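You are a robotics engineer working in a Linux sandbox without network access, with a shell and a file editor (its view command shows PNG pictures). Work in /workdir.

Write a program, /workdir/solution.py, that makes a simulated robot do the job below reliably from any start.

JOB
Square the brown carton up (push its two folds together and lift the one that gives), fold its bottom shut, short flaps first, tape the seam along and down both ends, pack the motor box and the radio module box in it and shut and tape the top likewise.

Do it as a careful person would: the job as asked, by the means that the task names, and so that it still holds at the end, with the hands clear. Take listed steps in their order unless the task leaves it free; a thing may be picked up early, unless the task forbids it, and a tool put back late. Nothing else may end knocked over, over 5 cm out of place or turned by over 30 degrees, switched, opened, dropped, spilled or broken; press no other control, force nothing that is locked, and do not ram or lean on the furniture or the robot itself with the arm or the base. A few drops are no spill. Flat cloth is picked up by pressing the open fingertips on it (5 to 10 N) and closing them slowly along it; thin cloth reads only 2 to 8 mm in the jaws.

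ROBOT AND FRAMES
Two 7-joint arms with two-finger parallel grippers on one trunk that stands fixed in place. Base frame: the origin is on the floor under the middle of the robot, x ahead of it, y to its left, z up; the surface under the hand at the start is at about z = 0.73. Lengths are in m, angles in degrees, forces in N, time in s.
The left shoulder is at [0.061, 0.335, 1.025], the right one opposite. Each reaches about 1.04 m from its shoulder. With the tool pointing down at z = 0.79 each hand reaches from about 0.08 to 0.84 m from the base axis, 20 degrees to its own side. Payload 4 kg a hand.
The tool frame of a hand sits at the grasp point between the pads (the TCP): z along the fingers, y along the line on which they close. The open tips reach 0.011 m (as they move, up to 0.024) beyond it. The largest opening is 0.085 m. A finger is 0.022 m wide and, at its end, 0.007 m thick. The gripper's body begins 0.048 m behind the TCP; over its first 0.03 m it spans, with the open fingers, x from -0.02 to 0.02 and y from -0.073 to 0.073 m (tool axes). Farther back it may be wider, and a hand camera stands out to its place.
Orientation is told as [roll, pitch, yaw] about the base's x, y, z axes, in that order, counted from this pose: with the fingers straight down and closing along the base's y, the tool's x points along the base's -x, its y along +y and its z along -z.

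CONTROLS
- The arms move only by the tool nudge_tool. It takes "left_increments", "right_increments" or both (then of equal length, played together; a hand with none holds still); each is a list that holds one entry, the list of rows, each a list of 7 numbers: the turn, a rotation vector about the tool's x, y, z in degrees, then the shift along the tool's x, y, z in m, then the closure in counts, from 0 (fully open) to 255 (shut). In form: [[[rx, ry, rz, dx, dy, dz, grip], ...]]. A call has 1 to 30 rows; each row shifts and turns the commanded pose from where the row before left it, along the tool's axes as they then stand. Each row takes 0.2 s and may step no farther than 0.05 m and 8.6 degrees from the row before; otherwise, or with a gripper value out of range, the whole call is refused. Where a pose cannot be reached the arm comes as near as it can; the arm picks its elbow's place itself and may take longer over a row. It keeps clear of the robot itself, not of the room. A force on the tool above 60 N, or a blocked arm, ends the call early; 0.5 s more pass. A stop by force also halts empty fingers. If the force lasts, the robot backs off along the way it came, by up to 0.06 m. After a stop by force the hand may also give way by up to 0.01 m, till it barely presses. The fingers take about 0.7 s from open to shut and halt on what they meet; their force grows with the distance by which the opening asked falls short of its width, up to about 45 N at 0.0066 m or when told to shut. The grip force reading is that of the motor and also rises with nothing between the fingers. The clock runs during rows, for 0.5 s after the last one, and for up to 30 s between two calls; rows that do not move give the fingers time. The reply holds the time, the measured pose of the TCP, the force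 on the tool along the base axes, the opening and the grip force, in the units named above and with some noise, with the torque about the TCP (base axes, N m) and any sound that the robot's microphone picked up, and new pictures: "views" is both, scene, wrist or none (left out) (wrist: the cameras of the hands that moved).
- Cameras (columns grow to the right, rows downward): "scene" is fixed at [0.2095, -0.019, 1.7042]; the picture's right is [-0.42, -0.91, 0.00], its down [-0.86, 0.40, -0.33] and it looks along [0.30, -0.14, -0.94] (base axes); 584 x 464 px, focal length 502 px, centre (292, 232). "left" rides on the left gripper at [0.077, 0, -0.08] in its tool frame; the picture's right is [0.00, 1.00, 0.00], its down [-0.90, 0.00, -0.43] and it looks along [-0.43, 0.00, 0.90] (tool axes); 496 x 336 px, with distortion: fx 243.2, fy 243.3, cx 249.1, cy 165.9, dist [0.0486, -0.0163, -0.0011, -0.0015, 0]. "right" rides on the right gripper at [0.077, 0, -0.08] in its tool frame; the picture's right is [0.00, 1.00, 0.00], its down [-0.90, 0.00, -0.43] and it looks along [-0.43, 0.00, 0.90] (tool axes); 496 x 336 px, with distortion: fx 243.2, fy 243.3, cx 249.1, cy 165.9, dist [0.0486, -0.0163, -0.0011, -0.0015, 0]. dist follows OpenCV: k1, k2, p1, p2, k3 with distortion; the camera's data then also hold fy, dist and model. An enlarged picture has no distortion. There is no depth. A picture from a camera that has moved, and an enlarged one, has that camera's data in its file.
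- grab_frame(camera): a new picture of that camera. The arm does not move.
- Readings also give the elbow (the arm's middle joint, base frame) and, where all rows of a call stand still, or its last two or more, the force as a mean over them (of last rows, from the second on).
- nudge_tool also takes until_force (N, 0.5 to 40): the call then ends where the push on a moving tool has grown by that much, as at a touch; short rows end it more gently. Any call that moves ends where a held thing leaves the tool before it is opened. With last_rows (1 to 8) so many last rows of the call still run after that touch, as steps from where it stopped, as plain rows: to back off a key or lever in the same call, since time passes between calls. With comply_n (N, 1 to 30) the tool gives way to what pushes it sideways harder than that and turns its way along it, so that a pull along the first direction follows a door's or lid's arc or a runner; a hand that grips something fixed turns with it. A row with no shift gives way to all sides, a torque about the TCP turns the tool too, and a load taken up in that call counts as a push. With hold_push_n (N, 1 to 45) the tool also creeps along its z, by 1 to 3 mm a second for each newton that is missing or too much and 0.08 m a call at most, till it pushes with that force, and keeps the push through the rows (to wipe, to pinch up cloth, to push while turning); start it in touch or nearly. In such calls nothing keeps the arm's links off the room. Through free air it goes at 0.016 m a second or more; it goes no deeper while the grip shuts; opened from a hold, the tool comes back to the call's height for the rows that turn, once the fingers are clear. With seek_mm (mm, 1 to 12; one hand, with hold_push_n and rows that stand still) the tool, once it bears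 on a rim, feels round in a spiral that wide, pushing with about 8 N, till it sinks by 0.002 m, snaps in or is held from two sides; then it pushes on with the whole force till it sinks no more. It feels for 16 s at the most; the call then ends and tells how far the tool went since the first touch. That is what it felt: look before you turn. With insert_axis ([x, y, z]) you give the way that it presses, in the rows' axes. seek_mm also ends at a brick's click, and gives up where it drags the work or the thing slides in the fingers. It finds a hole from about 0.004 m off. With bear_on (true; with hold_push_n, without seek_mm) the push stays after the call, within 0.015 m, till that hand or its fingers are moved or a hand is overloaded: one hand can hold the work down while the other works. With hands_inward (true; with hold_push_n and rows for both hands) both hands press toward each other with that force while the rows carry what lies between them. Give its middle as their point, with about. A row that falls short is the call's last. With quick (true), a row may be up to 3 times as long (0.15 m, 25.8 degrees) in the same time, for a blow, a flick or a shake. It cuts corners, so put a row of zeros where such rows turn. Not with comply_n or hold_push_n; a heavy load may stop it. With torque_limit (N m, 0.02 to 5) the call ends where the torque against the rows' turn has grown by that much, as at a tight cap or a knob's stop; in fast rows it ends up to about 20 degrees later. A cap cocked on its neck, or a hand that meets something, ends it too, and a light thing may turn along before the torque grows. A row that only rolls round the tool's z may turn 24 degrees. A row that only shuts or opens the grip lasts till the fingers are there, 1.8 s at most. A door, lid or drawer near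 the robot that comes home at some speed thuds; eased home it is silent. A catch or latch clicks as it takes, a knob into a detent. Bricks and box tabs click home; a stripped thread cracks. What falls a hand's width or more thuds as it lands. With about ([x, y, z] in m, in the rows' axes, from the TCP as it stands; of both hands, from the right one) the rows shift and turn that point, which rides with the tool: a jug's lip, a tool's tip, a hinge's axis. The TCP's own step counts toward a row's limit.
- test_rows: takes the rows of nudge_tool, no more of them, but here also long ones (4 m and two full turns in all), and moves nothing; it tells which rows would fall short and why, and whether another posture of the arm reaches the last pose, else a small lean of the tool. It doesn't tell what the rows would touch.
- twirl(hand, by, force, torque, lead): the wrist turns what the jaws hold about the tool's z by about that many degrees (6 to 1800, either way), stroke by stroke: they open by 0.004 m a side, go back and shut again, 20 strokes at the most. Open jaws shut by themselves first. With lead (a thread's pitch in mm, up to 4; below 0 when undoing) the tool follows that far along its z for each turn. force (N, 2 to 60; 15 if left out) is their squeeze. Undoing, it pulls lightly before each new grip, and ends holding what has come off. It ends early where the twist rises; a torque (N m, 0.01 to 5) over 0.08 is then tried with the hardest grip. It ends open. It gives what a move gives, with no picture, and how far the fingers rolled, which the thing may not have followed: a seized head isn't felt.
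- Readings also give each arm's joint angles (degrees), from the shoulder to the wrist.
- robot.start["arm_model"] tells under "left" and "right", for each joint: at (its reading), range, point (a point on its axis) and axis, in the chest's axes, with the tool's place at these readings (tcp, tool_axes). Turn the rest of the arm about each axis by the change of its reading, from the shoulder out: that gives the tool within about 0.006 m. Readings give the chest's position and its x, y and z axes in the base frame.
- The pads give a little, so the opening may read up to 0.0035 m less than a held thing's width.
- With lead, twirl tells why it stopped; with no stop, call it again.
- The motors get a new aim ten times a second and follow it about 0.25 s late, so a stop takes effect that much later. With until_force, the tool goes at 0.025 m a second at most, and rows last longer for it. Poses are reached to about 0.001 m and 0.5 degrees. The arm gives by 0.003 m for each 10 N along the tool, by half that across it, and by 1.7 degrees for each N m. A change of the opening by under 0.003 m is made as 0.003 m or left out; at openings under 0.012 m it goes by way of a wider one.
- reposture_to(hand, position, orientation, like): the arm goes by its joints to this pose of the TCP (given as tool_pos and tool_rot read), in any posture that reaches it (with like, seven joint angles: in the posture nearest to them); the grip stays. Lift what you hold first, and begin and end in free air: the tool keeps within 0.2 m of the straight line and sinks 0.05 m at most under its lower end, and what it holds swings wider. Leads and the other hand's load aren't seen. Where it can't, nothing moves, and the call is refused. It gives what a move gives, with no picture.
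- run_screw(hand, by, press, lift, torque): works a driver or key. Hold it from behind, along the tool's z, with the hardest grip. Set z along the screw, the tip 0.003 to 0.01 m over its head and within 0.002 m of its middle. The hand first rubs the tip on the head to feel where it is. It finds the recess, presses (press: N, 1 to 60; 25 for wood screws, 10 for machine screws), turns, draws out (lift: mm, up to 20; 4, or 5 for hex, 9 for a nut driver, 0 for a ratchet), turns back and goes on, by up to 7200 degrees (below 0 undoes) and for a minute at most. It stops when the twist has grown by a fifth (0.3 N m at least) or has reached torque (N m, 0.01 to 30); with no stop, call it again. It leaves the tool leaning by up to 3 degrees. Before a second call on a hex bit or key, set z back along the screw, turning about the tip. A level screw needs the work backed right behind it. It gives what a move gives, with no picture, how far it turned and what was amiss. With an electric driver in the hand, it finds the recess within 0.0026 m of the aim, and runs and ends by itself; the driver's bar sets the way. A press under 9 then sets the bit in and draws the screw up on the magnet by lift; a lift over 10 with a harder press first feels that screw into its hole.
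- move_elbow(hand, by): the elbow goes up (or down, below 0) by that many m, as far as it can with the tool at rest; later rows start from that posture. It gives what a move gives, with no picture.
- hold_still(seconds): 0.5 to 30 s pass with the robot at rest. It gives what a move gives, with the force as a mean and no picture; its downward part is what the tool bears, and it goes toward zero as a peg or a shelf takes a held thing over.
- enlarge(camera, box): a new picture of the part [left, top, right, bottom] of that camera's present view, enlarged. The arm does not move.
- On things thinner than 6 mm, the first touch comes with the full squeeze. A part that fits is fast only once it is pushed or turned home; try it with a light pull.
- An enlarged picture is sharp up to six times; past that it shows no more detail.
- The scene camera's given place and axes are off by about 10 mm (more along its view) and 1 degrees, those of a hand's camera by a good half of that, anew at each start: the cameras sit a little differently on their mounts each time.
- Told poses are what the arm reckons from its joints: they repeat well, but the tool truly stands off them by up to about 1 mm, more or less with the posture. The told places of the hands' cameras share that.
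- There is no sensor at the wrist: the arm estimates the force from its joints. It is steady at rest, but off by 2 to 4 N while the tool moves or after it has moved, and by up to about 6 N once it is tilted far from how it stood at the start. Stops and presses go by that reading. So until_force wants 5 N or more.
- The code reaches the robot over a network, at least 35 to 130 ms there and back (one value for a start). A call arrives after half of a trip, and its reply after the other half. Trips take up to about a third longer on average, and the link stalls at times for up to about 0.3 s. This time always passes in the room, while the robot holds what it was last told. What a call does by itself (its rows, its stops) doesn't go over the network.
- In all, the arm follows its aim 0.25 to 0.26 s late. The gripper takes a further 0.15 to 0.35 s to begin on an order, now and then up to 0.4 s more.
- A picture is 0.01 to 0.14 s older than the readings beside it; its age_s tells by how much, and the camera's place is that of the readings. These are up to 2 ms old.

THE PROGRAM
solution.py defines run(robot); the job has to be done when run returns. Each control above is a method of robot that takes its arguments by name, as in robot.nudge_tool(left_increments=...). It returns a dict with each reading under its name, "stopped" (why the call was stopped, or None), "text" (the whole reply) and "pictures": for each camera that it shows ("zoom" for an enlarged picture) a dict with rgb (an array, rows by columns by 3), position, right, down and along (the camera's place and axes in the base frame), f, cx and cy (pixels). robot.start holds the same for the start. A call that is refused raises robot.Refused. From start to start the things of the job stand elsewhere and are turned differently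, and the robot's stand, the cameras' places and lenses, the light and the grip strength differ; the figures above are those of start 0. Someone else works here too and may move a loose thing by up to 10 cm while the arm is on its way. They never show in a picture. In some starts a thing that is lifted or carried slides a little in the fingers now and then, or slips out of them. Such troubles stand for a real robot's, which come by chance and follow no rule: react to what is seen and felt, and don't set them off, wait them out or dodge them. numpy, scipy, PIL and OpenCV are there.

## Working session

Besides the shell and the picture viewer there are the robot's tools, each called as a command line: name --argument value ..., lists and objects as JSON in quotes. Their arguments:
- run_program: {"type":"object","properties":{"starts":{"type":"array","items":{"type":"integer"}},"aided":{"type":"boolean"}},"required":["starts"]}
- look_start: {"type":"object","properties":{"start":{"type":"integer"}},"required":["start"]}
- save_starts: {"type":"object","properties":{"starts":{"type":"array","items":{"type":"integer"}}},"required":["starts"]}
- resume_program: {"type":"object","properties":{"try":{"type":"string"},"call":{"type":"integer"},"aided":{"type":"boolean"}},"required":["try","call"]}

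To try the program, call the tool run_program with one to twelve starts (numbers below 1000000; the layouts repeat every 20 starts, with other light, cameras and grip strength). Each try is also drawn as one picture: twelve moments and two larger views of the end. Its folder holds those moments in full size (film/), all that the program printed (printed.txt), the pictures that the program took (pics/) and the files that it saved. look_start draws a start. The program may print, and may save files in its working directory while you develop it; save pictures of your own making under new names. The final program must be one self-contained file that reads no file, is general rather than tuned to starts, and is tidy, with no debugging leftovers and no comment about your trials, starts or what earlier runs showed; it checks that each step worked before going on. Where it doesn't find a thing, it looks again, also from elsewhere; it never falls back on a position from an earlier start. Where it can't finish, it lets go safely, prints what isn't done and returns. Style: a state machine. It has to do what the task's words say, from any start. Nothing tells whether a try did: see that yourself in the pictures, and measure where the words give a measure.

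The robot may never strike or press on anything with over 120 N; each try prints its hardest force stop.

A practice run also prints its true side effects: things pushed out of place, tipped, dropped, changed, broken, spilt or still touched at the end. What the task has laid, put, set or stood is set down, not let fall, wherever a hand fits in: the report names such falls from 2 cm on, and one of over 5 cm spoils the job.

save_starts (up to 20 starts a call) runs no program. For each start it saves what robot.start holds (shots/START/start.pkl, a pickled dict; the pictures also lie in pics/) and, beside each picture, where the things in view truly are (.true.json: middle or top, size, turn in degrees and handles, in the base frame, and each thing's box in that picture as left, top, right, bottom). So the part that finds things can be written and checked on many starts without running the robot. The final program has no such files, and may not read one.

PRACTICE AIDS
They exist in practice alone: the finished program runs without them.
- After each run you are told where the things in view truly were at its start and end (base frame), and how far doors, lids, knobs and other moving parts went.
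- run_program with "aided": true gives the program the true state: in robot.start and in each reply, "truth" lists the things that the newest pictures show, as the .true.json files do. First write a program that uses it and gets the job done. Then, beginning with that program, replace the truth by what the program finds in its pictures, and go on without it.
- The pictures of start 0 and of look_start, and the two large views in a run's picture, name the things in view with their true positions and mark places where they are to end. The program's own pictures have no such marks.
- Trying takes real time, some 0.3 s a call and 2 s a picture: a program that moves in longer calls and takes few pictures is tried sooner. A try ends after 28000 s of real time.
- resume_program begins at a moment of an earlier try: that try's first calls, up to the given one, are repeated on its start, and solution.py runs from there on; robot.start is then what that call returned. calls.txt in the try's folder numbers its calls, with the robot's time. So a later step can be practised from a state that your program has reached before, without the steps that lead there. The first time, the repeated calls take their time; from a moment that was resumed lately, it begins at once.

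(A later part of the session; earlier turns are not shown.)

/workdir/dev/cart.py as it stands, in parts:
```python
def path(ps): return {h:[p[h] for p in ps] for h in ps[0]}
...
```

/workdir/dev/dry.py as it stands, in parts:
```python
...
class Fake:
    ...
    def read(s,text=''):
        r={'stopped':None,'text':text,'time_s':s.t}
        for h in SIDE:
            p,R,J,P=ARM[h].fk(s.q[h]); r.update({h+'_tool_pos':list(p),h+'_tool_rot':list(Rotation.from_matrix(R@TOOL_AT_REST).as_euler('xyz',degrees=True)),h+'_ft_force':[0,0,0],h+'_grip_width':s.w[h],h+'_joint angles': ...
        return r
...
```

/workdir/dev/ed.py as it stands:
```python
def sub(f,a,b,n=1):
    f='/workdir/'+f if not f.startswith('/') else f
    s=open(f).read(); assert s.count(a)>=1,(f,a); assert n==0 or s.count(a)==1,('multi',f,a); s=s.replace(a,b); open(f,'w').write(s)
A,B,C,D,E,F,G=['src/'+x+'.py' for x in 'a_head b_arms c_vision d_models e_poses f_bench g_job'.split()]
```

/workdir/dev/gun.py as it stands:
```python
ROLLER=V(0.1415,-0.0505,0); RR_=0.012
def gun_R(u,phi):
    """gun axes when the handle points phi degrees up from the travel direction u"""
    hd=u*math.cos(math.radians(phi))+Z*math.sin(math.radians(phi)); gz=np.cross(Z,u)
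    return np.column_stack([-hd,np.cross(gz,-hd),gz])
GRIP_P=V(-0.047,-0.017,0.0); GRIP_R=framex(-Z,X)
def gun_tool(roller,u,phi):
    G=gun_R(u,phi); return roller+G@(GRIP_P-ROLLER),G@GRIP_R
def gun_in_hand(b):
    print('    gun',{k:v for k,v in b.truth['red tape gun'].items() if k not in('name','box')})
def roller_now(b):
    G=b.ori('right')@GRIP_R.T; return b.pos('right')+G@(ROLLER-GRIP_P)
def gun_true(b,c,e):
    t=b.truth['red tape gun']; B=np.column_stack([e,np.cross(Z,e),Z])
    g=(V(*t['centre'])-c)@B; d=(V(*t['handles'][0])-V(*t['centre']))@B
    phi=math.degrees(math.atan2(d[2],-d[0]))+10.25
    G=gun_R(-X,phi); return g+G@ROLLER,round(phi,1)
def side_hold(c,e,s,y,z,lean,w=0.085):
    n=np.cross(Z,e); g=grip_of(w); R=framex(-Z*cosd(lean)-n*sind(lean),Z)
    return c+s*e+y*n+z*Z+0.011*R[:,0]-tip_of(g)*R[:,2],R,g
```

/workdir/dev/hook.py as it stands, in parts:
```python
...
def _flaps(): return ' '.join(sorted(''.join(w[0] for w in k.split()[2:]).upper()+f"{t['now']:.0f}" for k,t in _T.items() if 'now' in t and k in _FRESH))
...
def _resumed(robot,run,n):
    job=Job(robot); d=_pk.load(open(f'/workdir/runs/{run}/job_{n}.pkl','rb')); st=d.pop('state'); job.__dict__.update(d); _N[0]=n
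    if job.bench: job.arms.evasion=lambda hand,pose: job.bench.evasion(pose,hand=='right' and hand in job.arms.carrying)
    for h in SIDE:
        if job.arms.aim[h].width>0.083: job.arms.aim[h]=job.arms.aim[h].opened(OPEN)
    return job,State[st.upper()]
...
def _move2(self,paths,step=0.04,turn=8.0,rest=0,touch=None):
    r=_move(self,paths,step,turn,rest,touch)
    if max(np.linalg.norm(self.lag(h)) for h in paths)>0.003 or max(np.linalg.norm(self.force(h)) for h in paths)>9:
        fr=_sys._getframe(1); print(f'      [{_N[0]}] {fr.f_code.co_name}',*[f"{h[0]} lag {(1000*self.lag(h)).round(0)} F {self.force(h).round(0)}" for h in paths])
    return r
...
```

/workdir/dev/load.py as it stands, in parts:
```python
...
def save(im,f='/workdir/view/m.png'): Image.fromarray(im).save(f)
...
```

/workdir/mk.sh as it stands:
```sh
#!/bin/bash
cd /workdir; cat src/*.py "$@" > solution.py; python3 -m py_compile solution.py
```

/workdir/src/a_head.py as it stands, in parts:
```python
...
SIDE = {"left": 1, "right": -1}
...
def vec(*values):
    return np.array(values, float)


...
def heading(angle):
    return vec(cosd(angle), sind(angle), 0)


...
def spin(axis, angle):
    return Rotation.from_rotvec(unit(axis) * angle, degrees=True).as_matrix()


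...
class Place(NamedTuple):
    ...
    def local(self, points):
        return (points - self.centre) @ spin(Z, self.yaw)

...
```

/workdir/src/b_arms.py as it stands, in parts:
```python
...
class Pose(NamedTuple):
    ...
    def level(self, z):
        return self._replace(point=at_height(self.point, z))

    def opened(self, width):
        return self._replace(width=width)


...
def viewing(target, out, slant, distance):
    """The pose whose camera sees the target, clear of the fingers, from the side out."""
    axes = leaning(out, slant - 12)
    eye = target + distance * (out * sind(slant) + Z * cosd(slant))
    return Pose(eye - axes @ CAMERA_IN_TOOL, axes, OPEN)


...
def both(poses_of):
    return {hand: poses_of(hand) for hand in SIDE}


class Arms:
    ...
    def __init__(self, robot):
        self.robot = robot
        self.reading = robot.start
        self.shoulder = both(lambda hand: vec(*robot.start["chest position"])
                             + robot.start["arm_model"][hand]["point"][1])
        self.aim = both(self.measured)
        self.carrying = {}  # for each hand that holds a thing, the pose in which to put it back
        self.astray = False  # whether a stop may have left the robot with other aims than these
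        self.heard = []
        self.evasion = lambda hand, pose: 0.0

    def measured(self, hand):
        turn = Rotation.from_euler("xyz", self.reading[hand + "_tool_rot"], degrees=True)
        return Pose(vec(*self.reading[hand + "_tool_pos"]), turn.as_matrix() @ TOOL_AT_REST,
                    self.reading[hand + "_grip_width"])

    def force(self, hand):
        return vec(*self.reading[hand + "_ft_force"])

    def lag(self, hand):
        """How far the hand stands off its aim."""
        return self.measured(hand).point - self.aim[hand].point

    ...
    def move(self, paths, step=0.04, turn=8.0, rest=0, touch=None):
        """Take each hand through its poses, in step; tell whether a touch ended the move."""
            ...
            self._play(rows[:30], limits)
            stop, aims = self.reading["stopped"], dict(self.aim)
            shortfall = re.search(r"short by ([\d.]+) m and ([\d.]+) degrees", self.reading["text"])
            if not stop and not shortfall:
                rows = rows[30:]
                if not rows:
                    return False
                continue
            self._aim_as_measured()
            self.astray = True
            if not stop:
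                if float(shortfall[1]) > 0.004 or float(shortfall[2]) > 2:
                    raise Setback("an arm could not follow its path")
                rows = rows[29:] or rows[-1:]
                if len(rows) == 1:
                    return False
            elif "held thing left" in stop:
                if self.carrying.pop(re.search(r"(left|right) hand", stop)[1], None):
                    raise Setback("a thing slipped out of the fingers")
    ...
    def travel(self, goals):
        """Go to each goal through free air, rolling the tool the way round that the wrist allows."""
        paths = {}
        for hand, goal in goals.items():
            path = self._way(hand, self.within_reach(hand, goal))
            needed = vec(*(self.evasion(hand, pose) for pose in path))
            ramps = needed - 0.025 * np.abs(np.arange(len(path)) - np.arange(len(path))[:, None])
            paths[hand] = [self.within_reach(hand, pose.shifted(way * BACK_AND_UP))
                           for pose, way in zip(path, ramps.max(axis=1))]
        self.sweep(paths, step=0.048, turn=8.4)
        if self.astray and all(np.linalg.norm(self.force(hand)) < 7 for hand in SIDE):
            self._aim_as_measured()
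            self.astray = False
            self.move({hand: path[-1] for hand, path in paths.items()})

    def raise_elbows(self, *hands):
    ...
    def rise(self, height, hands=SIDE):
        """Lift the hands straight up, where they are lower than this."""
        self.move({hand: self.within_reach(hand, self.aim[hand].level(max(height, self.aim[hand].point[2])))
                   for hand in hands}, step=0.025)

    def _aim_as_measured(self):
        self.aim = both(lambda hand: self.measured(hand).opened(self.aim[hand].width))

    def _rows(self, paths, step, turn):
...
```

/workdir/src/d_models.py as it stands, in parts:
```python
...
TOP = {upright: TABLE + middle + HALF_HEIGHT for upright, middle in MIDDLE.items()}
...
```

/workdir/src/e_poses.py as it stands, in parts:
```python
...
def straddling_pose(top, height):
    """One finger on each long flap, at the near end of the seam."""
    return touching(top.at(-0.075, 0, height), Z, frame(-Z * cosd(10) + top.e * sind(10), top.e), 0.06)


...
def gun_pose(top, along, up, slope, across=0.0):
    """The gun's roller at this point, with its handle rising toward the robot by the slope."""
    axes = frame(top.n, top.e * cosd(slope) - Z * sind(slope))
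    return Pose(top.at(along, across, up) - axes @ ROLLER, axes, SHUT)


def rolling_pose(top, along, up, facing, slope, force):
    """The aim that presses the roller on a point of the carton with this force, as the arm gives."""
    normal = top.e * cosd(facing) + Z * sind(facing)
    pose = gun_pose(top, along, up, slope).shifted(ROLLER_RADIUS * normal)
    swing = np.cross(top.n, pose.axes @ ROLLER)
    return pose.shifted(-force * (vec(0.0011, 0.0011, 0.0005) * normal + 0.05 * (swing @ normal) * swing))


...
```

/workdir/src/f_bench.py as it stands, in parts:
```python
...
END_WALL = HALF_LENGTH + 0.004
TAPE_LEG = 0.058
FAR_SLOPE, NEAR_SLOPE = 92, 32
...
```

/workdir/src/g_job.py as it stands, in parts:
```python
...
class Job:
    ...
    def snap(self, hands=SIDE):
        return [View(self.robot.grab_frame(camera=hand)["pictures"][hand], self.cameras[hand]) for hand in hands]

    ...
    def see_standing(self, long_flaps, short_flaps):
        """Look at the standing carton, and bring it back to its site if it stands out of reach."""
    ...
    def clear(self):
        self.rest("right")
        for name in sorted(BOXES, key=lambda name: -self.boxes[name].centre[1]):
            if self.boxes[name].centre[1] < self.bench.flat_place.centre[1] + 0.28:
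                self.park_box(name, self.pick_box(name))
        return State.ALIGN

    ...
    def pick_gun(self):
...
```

```bash
cd /workdir && grep -v 'sweep l lag' runs/053_start0/printed.txt | cut -c1-200 | sed -n 18,110p
```

```text
   [105] saw flat carton [ 0.427 -0.274] -88.2 [] q=0.92 moved 1 err [-0.1  0.4] -0.2  (0.2s)
      [110] confirm flat carton 494/495
      [112] align l lag [-0.  0.  5.] F [0. 3. 7.] r lag [1. 0. 6.] F [-2.  1. 13.]
      [114] align l lag [-3.  0.  5.] F [-4.  2.  8.] r lag [2. 0. 6.] F [-4. -0. 16.]
square the carton up
   [115] t=186 [42, 39, 14, 89, -28, 53, -84] [18, 31, 18, 106, -29, 52, -52]
   [118] saw flat carton [ 0.459 -0.123] -88.9 [] q=0.96 moved 1 err [0.1 0.2] 0.1  (0.4s)
      [123] confirm flat carton 337/337
      [126] square l lag [ 2. 26. -4.] F [ 0. 39.  0.] r lag [  2. -23.  -1.] F [  0. -38.  -2.]
      [128] square l lag [-0. -0.  6.] F [-1.  3.  6.] r lag [ 1. -0. -1.] F [-1. -1. -2.]
      [131] square l lag [-0. -1.  9.] F [0. 1. 8.]
stand the carton bottom up
   [134] t=233 [45, 36, 2, 67, -17, 63, -38] [-29, 32, 15, 76, -24, 90, -41]
   [138] saw opened carton [ 0.46  -0.214] 1.5 [85.] q=0.92 moved 9 err [-0.6 -0.4] 0.5 BBF0 BTF0 BW95 FBF0 FTF0 LBF0 LTF0 LW85 RBF0 RTF0 RW85 (0.5s)
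      [145] carry_carton l lag [0. 4. 2.] F [-0. 11.  1.] r lag [ 1. -4. -0.] F [-0. -9.  2.]
      [152] carry_carton l lag [-1.  4.  1.] F [-2.  9.  0.] r lag [ 2. -3.  0.] F [ 2. -7.  1.]
fold the short flaps
   [157] t=276 [-4, 11, 2, 90, 0, 77, 36] [-20, 13, -9, 89, 2, 77, 40]
   [161] saw upturned carton [ 0.463 -0.139] 15.2 [2. 1. 2. 2.] q=0.75 moved 3 err [4.7 0.7] -0.8 BBF0 BTF0 BW86 FBF0 FTF0 LBF0 LTF0 LW94 RBF0 RTF0 RW94 (3.5s)
      [170] confirm upturned carton 250/258
      [171] fold_short l lag [-3. -1.  2.] F [-2. -1.  4.] r lag [4. 1. 1.] F [2. 1. 4.]
fold the long flaps
   [173] t=307 [39, 45, 5, 48, -16, 81, -49] [0, 17, -48, 103, 27, 68, 137]
   [180] saw upturned carton [ 0.47 -0.14] 13.1 [ 0. 60. -1. 60.] q=0.79 moved 7 err [-0.4 -2.6] -1.9 BBF0 BTF1 BW92 FBF0 FTF0 LBF56 LTF0 LW88 RBF63 RTF0 RW88 (14.4s)
      [185] confirm upturned carton 500/514
      [186] fold_long l lag [-0. -1.  4.] F [2. 0. 5.]
      [187] fold_long r lag [ 3. -2.  2.] F [ 1. -5.  4.]
      [189] stop: stopped in row 14 (left hand): the force on the tool passed its limit at 65 N (the readings are from after the stop); the commande
      at [('fold_long', 1352), ('_move2', 1540), ('move', 246)] (array([ 0.456, -0.063,  0.978]), [32, 24, -2, 96, -29, 41, -117]) (array([ 0.488, -0.205,  0.924]), [1, 29, 4, 97, -32, 64, -57])
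setback: an arm was stopped: stopped in row 14 (left hand): the force on the tool passed its limit at 65 N (the readings are from after the stop); the commanded pose is now the measured one
fold the long flaps
   [194] t=359 [-9, 11, -4, 90, 1, 77, 34] [-10, 11, -5, 90, 1, 77, 34]
   [198] saw upturned carton [ 0.469 -0.12 ] 11.7 [ 3. 60.  0. 60.] q=0.81 moved 20 err [-0.  -1.4] -0.3 BBF3 BTF5 BW91 FBF1 FTF-0 LBF61 LTF1 LW89 RBF63 RTF-0 RW89 (3.8s)
      [202] confirm upturned carton 510/520
      [204] fold_long r lag [1. 0. 3.] F [0. 0. 7.]
      [206] fold_long l lag [ 2. -2.  4.] F [-1.  2.  7.]
      [207] fold_long l lag [ 2. -4.  4.] F [1. 1. 7.] r lag [1. 1. 4.] F [-0.  1.  8.]
tape the seam
   [209] t=395 [31, 14, 6, 98, -32, 52, -110] [-1, 23, 9, 85, -31, 84, -61]
   [212] saw upturned carton [ 0.468 -0.118] 11.4 [43. 69. 42. 70.] q=0.88 moved 3 err [ 0.2 -1.1] -0.6 BBF41 BTF5 BW91 FBF42 FTF1 LBF86 LTF0 LW89 RBF86 RTF-0 RW89 (0.9s)
   [217] saw tape gun [ 0.465 -0.648] -0.8 [] q=0.89 moved 56 err [ 0.6 -1.8] -0.8  (0.4s)
   [219] saw tape gun [ 0.466 -0.648] -0.5 [] q=0.81 moved 1 err [ 1.6 -1.6] -0.5  (0.1s)
      [224] confirm tape gun 137/140
      [233] confirm upturned carton 151/155
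      [237] run_gun l lag [ 2. -2.  7.] F [-1.  1. 11.]
      [238] roll r lag [ 4. -1.  0.] F [ 9.  1. -3.]
      [240] roll r lag [4. 0. 6.] F [11.  2.  7.]
      [241] heard: snap
      [241] stop: stopped in row 3 (left hand): the held thing left the tool; the commanded pose is now the measured one
   heard {'rip': 2, 'snap': 1}
check the tape
   [265] t=513 [9, 18, 3, 78, -39, 83, -86] [-35, 32, 5, 83, -3, 63, 40]
   [269] saw upturned carton [ 0.285 -0.182] -9.0 [92. 90. 88. 90.] q=0.13 moved 194 err [ 64.8 -16.7] -9.0 BBF89 BTF6 BW90 FBF89 FTF0 LBF90 LTF1 LW90 RBF90 (1.0s)
   [285] saw upturned carton [ 0.25  -0.137] -46.7 [88. 90. 92. 90.] q=0.16 moved 44 err [29.9 28.5] 43.3 BBF89 BTF6 BW90 FBF89 FTF0 LBF90 LTF1 LW90 RTF-0 (1.0s)
   [300] saw upturned carton [ 0.253 -0.141] -49.2 [91. 90. 90. 90.] q=0.28 moved 38 err [32.6 24.5] 40.8 BBF89 BTF6 BW90 FBF89 FTF0 LBF90 LTF1 LW90 RTF-0 (1.0s)
   [315] saw upturned carton [ 0.249 -0.137] -41.5 [86. 90. 87. 90.] q=0.30 moved 44 err [28.3 28.4] -42.5 BBF88 BTF6 BW90 FBF88 FTF0 LBF90 LTF1 LW90 RTF-0 (1.0s)
      at [('check_tape', 1422), ('see_carton', 1097), ('see', 1093)] (array([ 0.36 , -0.057,  1.081]), [51, 11, 20, 97, -38, 61, -100]) (array([ 0.338, -0.412,  1.078]), [-30, 11, 13, 97, -24, 97, -38
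setback: the upturned carton was not recognised
check the tape
   [319] t=586 [12, 12, 23, 91, -5, 77, 42] [-15, 11, -12, 90, 2, 77, 33]
   [324] saw upturned carton [ 0.305 -0.156] -92.1 [91. 90. 90. 90.] q=0.06 moved 167 err [84.3  9. ] -3.1 BBF88 BTF6 BW90 FBF88 FTF0 LBF90 LTF1 LW90 RTF-0 (1.1s)
   [340] saw upturned carton [ 0.251 -0.137] -48.7 [89. 90. 90. 90.] q=0.16 moved 42 err [29.9 27.8] 40.3 BBF88 BTF6 BW90 FBF88 FTF0 LBF90 LTF1 LW90 RTF-0 (1.1s)
   [355] saw upturned carton [ 0.253 -0.144] -47.8 [91. 90. 91. 90.] q=0.26 moved 35 err [32.1 21.2] 41.2 BBF88 BTF6 BW90 FBF88 FTF0 LBF90 LTF1 LW90 RTF-0 (1.1s)
   [370] saw upturned carton [ 0.271 -0.134] -71.5 [87. 90. 91. 90.] q=0.27 moved 46 err [50.1 30.9] 17.5 BBF88 BTF6 BW90 FBF88 FTF0 LBF90 LTF1 LW90 RTF-0 (1.0s)
      at [('check_tape', 1422), ('see_carton', 1097), ('see', 1093)] (array([ 0.465, -0.015,  1.092]), [45, 31, 10, 56, -5, 93, 68]) (array([ 0.463, -0.354,  1.09 ]), [-12, 12, -11, 84, 1, 82, 106])
setback: the upturned carton was not recognised
check the tape
   [382] t=672 [21, 12, 35, 91, -8, 78, 45] [-6, 11, 0, 91, 0, 77, 36]
   [388] saw upturned carton [ 0.311 -0.153] -88.4 [90. 90. 90. 90.] q=0.05 moved 162 err [89.6 11. ] 0.6 BBF88 BTF6 BW90 FBF88 FTF0 LBF90 LTF1 LW90 (1.0s)
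   [403] saw upturned carton [ 0.251 -0.138] -49.1 [89. 90. 90. 90.] q=0.16 moved 41 err [30.2 26.8] 39.9 BBF88 BTF6 BW90 FBF88 FTF0 LBF90 LTF1 LW90 RTF-0 (0.9s)
   [418] saw upturned carton [ 0.254 -0.144] -48.6 [91. 90. 90. 90.] q=0.25 moved 34 err [32.8 20.4] 40.4 BBF87 BTF6 BW91 FBF87 FTF0 LBF90 LTF1 LW89 RTF-0 (1.1s)
   [433] saw upturned carton [ 0.251 -0.138] -47.9 [88. 90. 90. 90.] q=0.24 moved 41 err [30.3 26.8] 41.1 BBF87 BTF5 BW91 FBF87 FTF0 LBF90 LTF1 LW89 RTF-0 (1.0s)
      at [('check_tape', 1422), ('see_carton', 1097), ('see', 1093)] (array([ 0.466, -0.014,  1.091]), [44, 30, 8, 56, -4, 92, 68]) (array([ 0.463, -0.354,  1.089]), [-19, 13, -20, 84, 4, 82, 104])
setback: the upturned carton was not recognised
      [443] rise l lag [-0.  2.  1.] F [-1.  0.  0.] r lag [-3.  1. -1.] F [-0.  1.  1.]
check the tape
   [445] t=756 [19, 12, 33, 91, -7, 77, 45] [-13, 11, -8, 91, 1, 76, 34]
   [451] saw upturned carton [ 0.296 -0.162] -98.3 [88. 90. 90. 90.] q=0.06 moved 178 err [75.2  2.5] -9.3 BBF87 BTF5 BW91 FBF87 FTF0 LBF90 LTF1 LW89 (1.0s)
   [466] saw upturned carton [ 0.251 -0.137] -49.6 [88. 90. 90. 90.] q=0.17 moved 42 err [30.4 27.9] 39.4 BBF87 BTF5 BW91 FBF87 FTF0 LBF90 LTF1 LW89 RTF-0 (1.0s)
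   [482] saw upturned carton [ 0.254 -0.143] -48.4 [92. 90. 90. 90.] q=0.26 moved 35 err [32.7 21.8] 40.6 BBF87 BTF5 BW91 FBF87 FTF0 LBF90 LTF1 LW89 RTF-0 (1.0s)
   [497] saw upturned carton [ 0.251 -0.138] -46.7 [88. 90. 90. 90.] q=0.24 moved 41 err [30.  26.8] 42.3 BBF86 BTF5 BW91 FBF86 FTF0 LBF90 LTF1 LW89 RTF-0 (1.1s)
      at [('check_tape', 1422), ('see_carton', 1097), ('see', 1093)] (array([ 0.466, -0.013,  1.093]), [44, 30, 7, 56, -4, 92, 68]) (array([ 0.463, -0.352,  1.089]), [-17, 13, -18, 84, 3, 83, 104])
setback: the upturned carton was not recognised
      [507] rise l lag [-1.  2.  2.] F [-1.  2. -1.] r lag [-3.  1. -1.] F [-0.  0.  1.]
check the tape
   [509] t=842 [17, 12, 30, 91, -7, 78, 44] [-11, 11, -7, 91, 1, 77, 34]
   [514] saw upturned carton [ 0.311 -0.153] -88.3 [90. 90. 90. 90.] q=0.07 moved 161 err [90.4 11.2] 0.7 BBF86 BTF5 BW91 FBF86 FTF0 LBF89 LTF1 LW89 (1.0s)
   [529] saw upturned carton [ 0.252 -0.136] -49.4 [89. 90. 90. 90.] q=0.17 moved 42 err [30.6 28.3] 39.6 BBF86 BTF5 BW91 FBF86 FTF0 LBF89 LTF1 LW89 RTF-0 (1.0s)
   [544] saw upturned carton [ 0.254 -0.141] -48.6 [91. 90. 90. 90.] q=0.28 moved 37 err [32.9 22.8] 40.4 BBF86 BTF5 BW91 FBF86 FTF0 LBF89 LTF1 LW89 RTF-0 (1.0s)
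   [560] saw upturned carton [ 0.267 -0.174] -1.7 [90. 90. 90. 90.] q=0.13 moved 8 err [46.2 -9.5] -2.7 BBF86 BTF5 BW91 FBF86 FTF0 LBF89 LTF1 LW89 RTF-0 (1.0s)
      at [('check_tape', 1422), ('see_carton', 1097), ('see', 1093)] (array([ 0.465, -0.013,  1.093]), [47, 30, 14, 56, -7, 92, 70]) (array([ 0.463, -0.351,  1.088]), [-8, 12, -5, 84, 0, 82, 107])
setback: the upturned carton was not recognised
      [570] rise l lag [-1.  3.  2.] F [0. 2. 0.] r lag [-3.  2. -2.] F [-1.  1. -0.]
```

View /workdir/runs/053_start0/film.png

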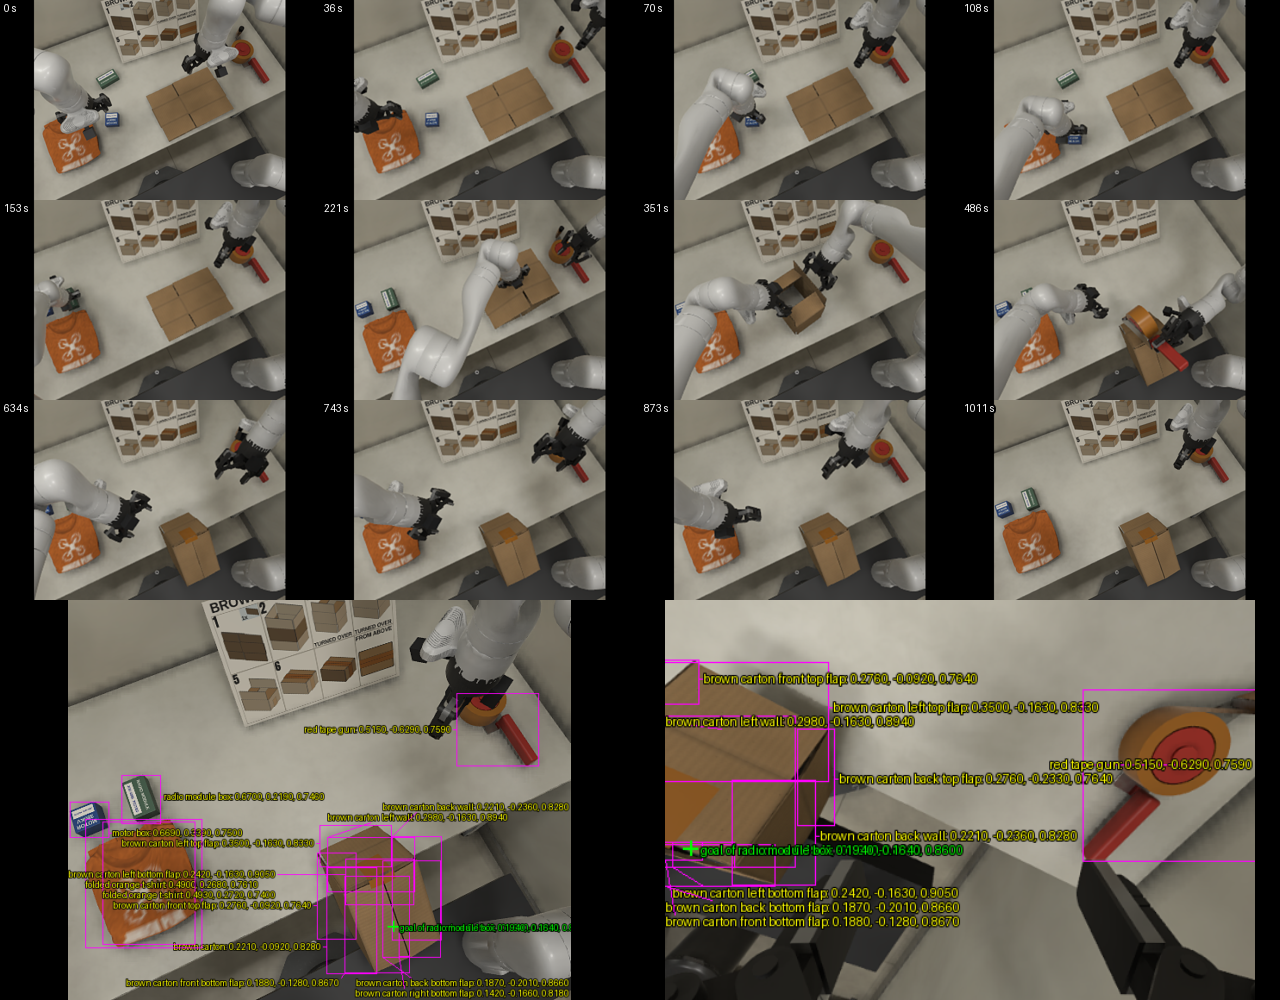

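```bash
cd /workdir && ls runs/053_start0 | head -30; sed -n '228,250p' runs/053_start0/calls.txt | cut -c1-160; grep -n "def \|roll\b" dev/e5.py | head -20; cat dev/e4.py | head -90
```

```text
calls.txt
film
film.png
job_0.pkl
job_100.pkl
job_115.pkl
job_134.pkl
job_157.pkl
job_173.pkl
job_194.pkl
job_209.pkl
job_265.pkl
job_319.pkl
job_382.pkl
job_39.pkl
job_445.pkl
job_509.pkl
job_57.pkl
job_572.pkl
pics
printed.txt
rows.pkl
solution.py
views.pkl
228 422.8 s nudge_tool
229 424.0 s nudge_tool
230 425.7 s nudge_tool
231 427.3 s nudge_tool
232 428.9 s nudge_tool
233 429.1 s grab_frame
234 433.4 s nudge_tool
235 436.0 s nudge_tool
236 437.8 s nudge_tool
237 442.7 s nudge_tool
238 445.2 s nudge_tool
239 451.8 s nudge_tool
240 452.6 s nudge_tool
241 453.7 s nudge_tool
242 456.0 s nudge_tool
243 458.8 s nudge_tool
244 460.6 s nudge_tool
245 461.5 s nudge_tool
246 465.5 s nudge_tool
247 472.1 s nudge_tool
248 478.8 s nudge_tool
249 481.0 s nudge_tool
250 483.7 s nudge_tool
1:def run(robot):
6:    def left(a,back=0.0):
15:    def right(a,back=0.0):
20:    def go(al,both=True,**k):
def T(b,n): return b.truth[n]
def run(robot):
    b=Bot(robot)
    ts=V(*T(b,'folded orange t-shirt')['centre']); m=T(b,'motor box'); c=V(*m['centre'])
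    yaw=(m['yaw']-135)%90+135
    travel(b,'left',V(c[0],c[1],0.9),down(yaw),0); b.show('over')
    b.move(left=[(V(c[0],c[1],0.758),),(None,None,grip_of(0.05))],hold=2); b.show('grip')
    pk=V(ts[0]+0.2,ts[1]-0.05,0.758)
    b.move(left=[(V(c[0],c[1],0.85),),(pk+0.09*Z,down(180)),(pk+0.01*Z,)])
    b.move(left=[(pk,),(None,None,0)],step=0.004,hold=2); b.move(left=(pk+0.12*Z,),views='scene'); b.show('parked')
    t=T(b,'brown carton'); c=V(*t['centre']); c[2]=TZ; u=rot(Z,t['yaw'])@X
    top=TZ+0.008+0.024
    travel(b,'left',c-0.03*u+0.12*Z,down(180),255); travel(b,'right',c+0.17*u+0.12*Z,down(90),255); b.show('over carton')
    L=c-0.03*u;Rr=c+0.17*u
    def at(p,z): return (V(p[0],p[1],z),)
    b.move(left=at(L,top+0.01),right=at(Rr,top+0.01))
    b.move(left=at(L,top-0.004),right=at(Rr,top-0.004),step=0.002,hold=3); b.show('press')
    c2=V(0.46,ts[1]-0.3,TZ); u2=-Y
    b.move(left=at(c2-0.03*u2,top-0.004),right=at(c2+0.17*u2,top-0.004),step=0.01,hold=3,views='scene'); b.show('drag'); b.parts()
    b.move(left=at(c2-0.03*u2,top+0.05),right=at(c2+0.17*u2,top+0.05),views='scene'); b.show('up'); b.parts()
```

```bash
cd /workdir && grep -n "snap\|ROLLER\|0.1885" dev/c2.py dev/c3.py dev/gun.py dev/cart.py | head; echo; sed -n '/^def tape/,/^def [a-su-z]/p' dev/c3.py | head -90; ls runs/053_start0/film
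```

```text
dev/c3.py:4:    d=0.1885*V(cosd(phi),-sind(phi))-0.0335*V(sind(phi),cosd(phi)); t=V(-d[1],d[0])
dev/gun.py:1:ROLLER=V(0.1415,-0.0505,0); RR_=0.012
dev/gun.py:8:    G=gun_R(u,phi); return roller+G@(GRIP_P-ROLLER),G@GRIP_R
dev/gun.py:12:    G=b.ori('right')@GRIP_R.T; return b.pos('right')+G@(ROLLER-GRIP_P)
dev/gun.py:17:    G=gun_R(-X,phi); return g+G@ROLLER,round(phi,1)

def tape(b,k,g0,gyaw,N=6.0):
    u=-k.e; B=k.B
    def look(tag):
        r=b.r; print(tag,r['time_s'],'FR',(b.force('right')@B).round(1),'M',(V(*r['right_moment'])@B).round(2),'w',r['right_grip_width'],'FL',(b.force('left')@B).round(1),'roller',((roller_now(b)-k.c)@B).round(3),*gun_true(b,k.c,k.e),b.heard)
    G=rot(Z,gyaw); p=g0+G@GRIP_P; R=G@GRIP_R
    travel(b,'right',p+0.15*Z,R,grip_of(0.06))
    travel(b,'left',*straddle(k,0.09)); b.move(left=[straddle(k,0.05),straddle(k,-0.009)],step=0.006,hold=2,views='scene'); look('hold')
    b.move(right=[(p,),(None,None,255)],step=0.02,hold=4)
    gt=lambda s,z,phi,y=0: gun_tool(k.at(s,y,z),u,phi)
    via=[(p+0.12*Z,R),(V(0.47,-0.42,0.93),rot(Z,k.yaw)@GRIP_R),(V(0.48,-0.33,1.06),gt(0,0,40)[1])]
    b.move(right=via+[gt(0.135,0.04,92,-0.12),gt(0.135,0.03,92),gt(0.128,-0.058,92)],step=0.025,turn=6,views='scene'); look('ready')
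    b.move(right=rolled(k,0.104,-0.058,0,92,N),step=0.004,hold=2,views='scene'); look('press')
    b.move(right=rolled(k,0.104,-0.005,0,92,N),step=0.005,views='scene'); look('up')
    b.move(right=[rolled(k,I(be,[0,90],[0.104,0.1]),I(be,[0,90],[-0.005,0]),be,92,N) for be in range(15,91,15)],step=0.005,views='scene'); look('corner')
    b.move(right=rolled(k,0.04,0,90,92,N+2),step=0.005,hold=2,views='scene'); look('top')
    b.move(left=[straddle(k,0.03),raised(straddle(k,0.06),0.14*k.n)],step=0.02); travel(b,'left',*beside(k,0.04,0.09))
    b.move(left=[beside(k,0.01),beside(k,-0.011)],step=0.005,hold=2,views='scene'); look('beside')
    b.move(right=[rolled(k,s,0,90,I(s,[-0.1,0.04],[28,92]),N+1) for s in np.arange(0.03,-0.101,-0.01)],step=0.006,turn=3,hold=1,views='scene'); look('end')
    b.move(right=[gt(-0.118,0.006,28),gt(-0.124,-0.002,28),gt(-0.124,-0.01,28),rolled(k,-0.104,-0.01,180,28,N+1.5)],step=0.004,hold=1,views='scene'); look('corner')
    b.move(right=rolled(k,-0.104,-0.058,180,28,N+1.5),step=0.005,hold=1,views='scene'); look('down')
    b.move(right=[rolled(k,-0.104,-0.058,180,46,N),rolled(k,-0.104,-0.058,180,56,N-2)],turn=3,hold=1,views='scene'); look('cut')
    b.move(right=[gt(-0.135,-0.06,55),gt(-0.135,0.04,55,-0.06)]+via[::-1]+[(p+0.01*Z,)],step=0.025,turn=6); look('back')
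    b.move(right=[(p+0.0005*Z,),(None,None,grip_of(0.06))],step=0.003,hold=3); b.move(right=(p+0.15*Z,),left=beside(k,0.1,0.15),views='scene'); b.parts(); gun_in_hand(b)
def pinch3(c,n,a,gap):
00_0s.png
01_36s.png
02_70s.png
03_108s.png
04_153s.png
05_221s.png
06_351s.png
07_486s.png
08_634s.png
09_743s.png
10_873s.png
11_1011s.png
```

```bash
cd /workdir && python3 - <<'EOF'
from PIL import Image
a=Image.open('runs/053_start0/film/06_351s.png'); b=Image.open('runs/053_start0/film/07_486s.png'); c=Image.open('runs/053_start0/film/11_1011s.png'); print(a.size)
im=Image.new('RGB',(1500,600))
for i,(x,box) in enumerate(((a,(170,100,420,400)),(b,(200,160,450,460)),(c,(270,220,470,460)))): im.paste(x.crop(box).resize((500,600),Image.LANCZOS),(500*i,0))
im.save('view/m.png')
EOF
grep -n "\[2[3-6][0-9]\]" runs/053_start0/printed.txt | cut -c1-150; grep -rn "snap" runs/03*/printed.txt runs/04[0-3]*/printed.txt | tail -4 | cut -c1-330; grep -hn "^top\|^press\|^up \|^corner\|^beside" runs/041*/printed.txt runs/040*/printed.txt | head -14 | cut -c1-260
```

```text
(640, 400)
66:      [233] confirm upturned carton 151/155
67:      [237] run_gun l lag [ 2. -2.  7.] F [-1.  1. 11.]
68:      [238] roll r lag [ 4. -1.  0.] F [ 9.  1. -3.]
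69:      [240] roll r lag [4. 0. 6.] F [11.  2.  7.]
70:      [241] heard: snap
71:      [241] stop: stopped in row 3 (left hand): the held thing left the tool; the commanded pose is now the measured one
74:   [265] t=513 [9, 18, 3, 78, -39, 83, -86] [-35, 32, 5, 83, -3, 63, 40]
75:   [269] saw upturned carton [ 0.285 -0.182] -9.0 [92. 90. 88. 90.] q=0.13 moved 194 err [ 64.8 -16.7] -9.0 BBF89 BTF6 BW90 FBF89 FTF0 LBF90 LTF1 L
runs/040_start0/printed.txt:13:back 269.4 FR [-0.7  1.6 -3.3] M [-0.13  0.07  0.07] w 0.0221 FL [0.8 1.8 7.6] roller [-0.007 -0.643 -0.131] [-0.0002 -0.559  -0.2082] 10.9 ['snap']
runs/043_start0/printed.txt:56:up 451.2 FR [ 7.9  0.6 -5. ] M [ 0.13 -1.28  0.1 ] w 0.0224 FL [-3.9  0.8 11.6] roller [ 0.109 -0.002 -0.003] [ 0.1128 -0.002  -0.0038] 88.5 ['snap', 'rip', 'rip']
runs/043_start0/printed.txt:63:down 490.9 FR [-5.7 -0.4 -3.6] M [0.09 0.77 0.53] w 0.0224 FL [ 1.   1.9 12.2] roller [-0.11   0.004 -0.054] [-0.1118  0.0007 -0.0558] 30.8 ['rip', 'snap', 'rip']
runs/043_start0/printed.txt:64:cut 493.8 FR [-7.2 -0.5 -0.2] M [0.17 0.41 0.23] w 0.0224 FL [ 0.9  1.8 11.9] roller [-0.113  0.005 -0.054] [-0.1153  0.001  -0.0548] 58.1 ['snap']
3:press 214.3 FR [ 8.2  0.3 -4.1] M [ 0.33 -1.56  0.03] w 0.0224 FL [-4.2  0.6  9.8] roller [ 0.111 -0.001 -0.055] [ 0.1155  0.0008 -0.0572] 88.0 []
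4:up 217.1 FR [ 5.1  0.1 -5.4] M [ 0.17 -1.29 -0.2 ] w 0.0224 FL [-5.5  0.7  9.9] roller [ 0.108 -0.001 -0.004] [ 0.1131  0.0011 -0.0047] 88.6 ['rip', 'rip']
5:corner 219.0 FR [ 1.2 -0.5 -3.9] M [ 0.   -0.41 -0.01] w 0.0224 FL [-1.2 -0.1  9.2] roller [ 0.103 -0.     0.008] [0.1069 0.0013 0.0061] 90.7 ['rip']
6:top 222.5 FR [ 1.6 -0.1  4. ] M [ 0.47 -0.1   0.12] w 0.0221 FL [-1.  -0.   8.7] roller [0.044 0.001 0.012] [0.0458 0.0028 0.0117] 91.3 ['rip', 'rip']
8:beside 233.6 FR [2.  0.2 4.4] M [ 0.2  -0.02  0.27] w 0.0221 FL [-1.   3.   9.4] roller [0.043 0.001 0.012] [0.0442 0.0019 0.0112] 91.9 []
10:corner 253.0 FR [-5.3 -1.9 -3.6] M [-0.16  0.69 -0.08] w 0.0221 FL [1.2 1.2 8. ] roller [-0.11   0.002 -0.008] [-0.1105  0.0027 -0.0085] 29.4 ['rip']
```

View /workdir/view/m.png

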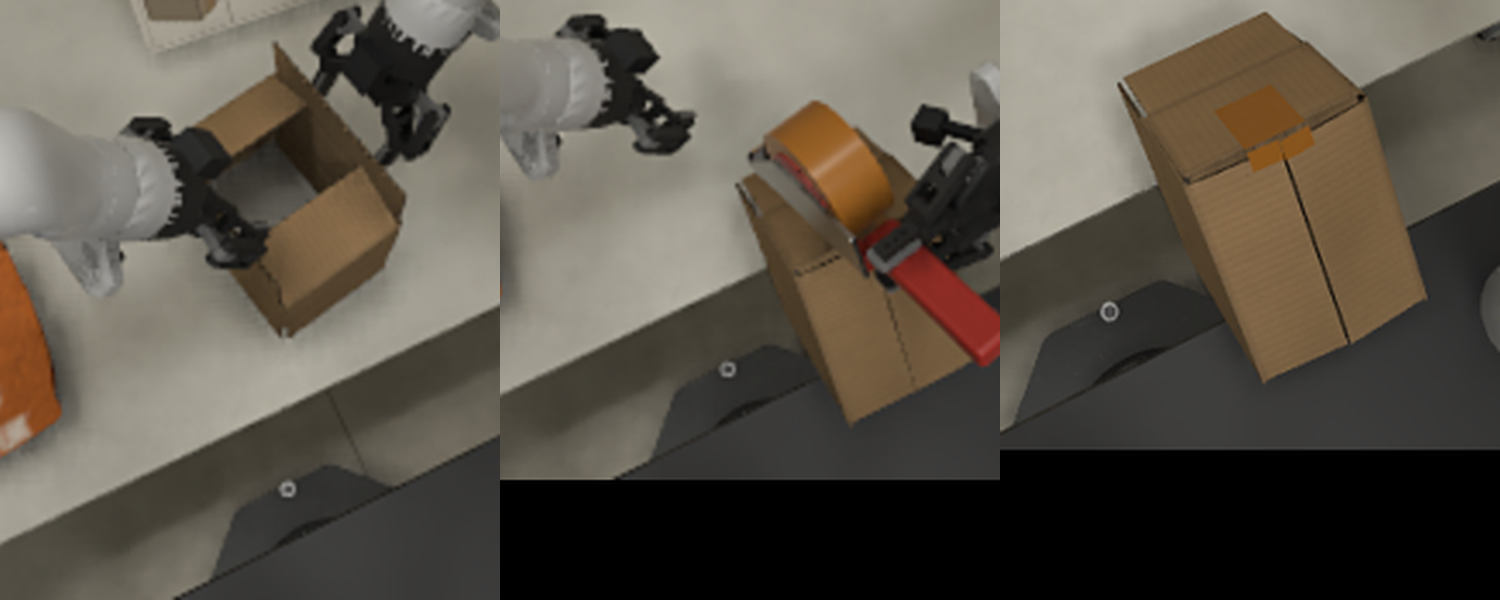

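```bash
cd /workdir && sed -n 1,20p dev/gun.py; sed -n 1,8p dev/c3.py; python3 - <<'EOF'
exec(open('/workdir/dev/ed.py').read())
sub(B,'''        self.astray = False  # whether a stop may have left the robot with other aims than these
''','''        self.astray = set()  # the hands that a stop may have left with other aims than these
''')
sub(B,'''            self._aim_as_measured()
            self.astray = True
''','''            self._aim_as_measured(*SIDE)
            self.astray = set(SIDE)
''')
sub(B,'''        if self.astray and all(np.linalg.norm(self.force(hand)) < 7 for hand in SIDE):
            self._aim_as_measured()
            self.astray = False
            self.move({hand: path[-1] for hand, path in paths.items()})
''','''        for hand in self.astray.intersection(paths):
            self.move({hand: paths[hand][-1]}, rest=2)
            self._aim_as_measured(hand)
            self.move({hand: paths[hand][-1]})
            self.astray.discard(hand)
''')
sub(B,'''    def _aim_as_measured(self):
        self.aim = both(lambda hand: self.measured(hand).opened(self.aim[hand].width))
''','''    def _aim_as_measured(self, *hands):
        self.aim = self.aim | {hand: self.measured(hand).opened(self.aim[hand].width) for hand in hands}
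''')
sub('dev/hook.py',"if max(np.linalg.norm(self.lag(h)) for h in paths)>0.003 or","if max(np.linalg.norm(self.lag(h)) for h in paths)>0.006 or")
open('/workdir/dev/hook.py','a').write('''
def _state(job,robot,tag,save=False):
    a=job.arms; top=job.carton.level(TOP[job.upright]); B=spin(Z,top.yaw); _FRESH.clear(); pic=robot.grab_frame(camera='scene')
    m=a.measured('right'); roller=top.local(m.point+m.axes@ROLLER); t=_T['brown carton']; c=top.local(vec(*t['centre']))
    slope=math.degrees(math.atan2(-m.axes[2,0],m.axes[:,0]@top.e))
    print(tag,'roller',(1000*roller).round(1),round(slope,1),'FR',(a.force('right')@B).round(1),'M',(vec(*a.reading['right_moment'])@B).round(2),'FL',(a.force('left')@B).round(1),'wall',(1000*c).round(),t['yaw'],'gun',(1000*top.local(vec(*_T['red tape gun']['centre']))).round(),a.heard,_flaps() if save else ''); a.heard.clear()
''')
EOF
cat > dev/x.py <<'EOF'
def experiment(robot):
    job,st=_resumed(robot,'053_start0',209); arms=job.arms
    sighting = job.see_standing([45, 0], [70]); job.pick_gun(); top=job.carton.level(TOP[False]); print('N',_N[0])
    S=lambda tag,s=False:_state(job,robot,tag,s)
    def roll(*stations, **pace): arms.move({"right": [rolling_pose(top, *station) for station in stations]}, **pace)
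    arms.rise(1.0, ["right"])
    arms.travel({"left": viewing(top.centre, heading(85), 50, 0.4)})
    arms.travel({"right": gun_pose(top, 0, 1.04 - top.centre[2], 40)})
    arms.move({"right": [gun_pose(top, 0.135, 0.08, FAR_SLOPE), gun_pose(top, 0.126, -TAPE_LEG, FAR_SLOPE)]},step=0.025, turn=6)
    job.snap(['left']); S('down',1)
    arms.travel({"left": straddling_pose(top, 0.09)})
    arms.move({"left": straddling_pose(top, -0.009)}, step=0.006, rest=2); S('hold',1); print('N',_N[0])
    roll((END_WALL, -TAPE_LEG, 0, FAR_SLOPE, 6), step=0.004, rest=2); S('press')
    roll((END_WALL, -0.005, 0, FAR_SLOPE, 6), step=0.005); S('up')
    for facing in range(15, 91, 15):
        roll((END_WALL - 0.004 * facing / 90, -0.005 + 0.005 * facing / 90, facing, FAR_SLOPE, 6),step=0.005); S(facing)
    for al in(0.09,0.08,0.06,0.04):
        roll((al, 0, 90, FAR_SLOPE, 7), step=0.005); S(al,1)
    job.snap(['left','right'])
EOF
./mk.sh dev/hook.py dev/x.py
```

```text
ROLLER=V(0.1415,-0.0505,0); RR_=0.012
def gun_R(u,phi):
    """gun axes when the handle points phi degrees up from the travel direction u"""
    hd=u*math.cos(math.radians(phi))+Z*math.sin(math.radians(phi)); gz=np.cross(Z,u)
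    return np.column_stack([-hd,np.cross(gz,-hd),gz])
GRIP_P=V(-0.047,-0.017,0.0); GRIP_R=framex(-Z,X)
def gun_tool(roller,u,phi):
    G=gun_R(u,phi); return roller+G@(GRIP_P-ROLLER),G@GRIP_R
def gun_in_hand(b):
    print('    gun',{k:v for k,v in b.truth['red tape gun'].items() if k not in('name','box')})
def roller_now(b):
    G=b.ori('right')@GRIP_R.T; return b.pos('right')+G@(ROLLER-GRIP_P)
def gun_true(b,c,e):
    t=b.truth['red tape gun']; B=np.column_stack([e,np.cross(Z,e),Z])
    g=(V(*t['centre'])-c)@B; d=(V(*t['handles'][0])-V(*t['centre']))@B
    phi=math.degrees(math.atan2(d[2],-d[0]))+10.25
    G=gun_R(-X,phi); return g+G@ROLLER,round(phi,1)
def side_hold(c,e,s,y,z,lean,w=0.085):
    n=np.cross(Z,e); g=grip_of(w); R=framex(-Z*cosd(lean)-n*sind(lean),Z)
    return c+s*e+y*n+z*Z+0.011*R[:,0]-tip_of(g)*R[:,2],R,g
def rolled(k,s,z,beta,phi,N):
    """roller pressed with N on the outline point (s,z), whose normal stands beta degrees from e toward up"""
    n=V(cosd(beta),sind(beta)); P=V(s,z)+0.012*n
    d=0.1885*V(cosd(phi),-sind(phi))-0.0335*V(sind(phi),cosd(phi)); t=V(-d[1],d[0])
    P=P-N*(V(0.0011,0.0005)*n+0.05*(t@n)*t)
    return gun_tool(k.at(P[0],0,P[1]),-k.e,phi)
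def tape(b,k,g0,gyaw,N=6.0):
    u=-k.e; B=k.B
```

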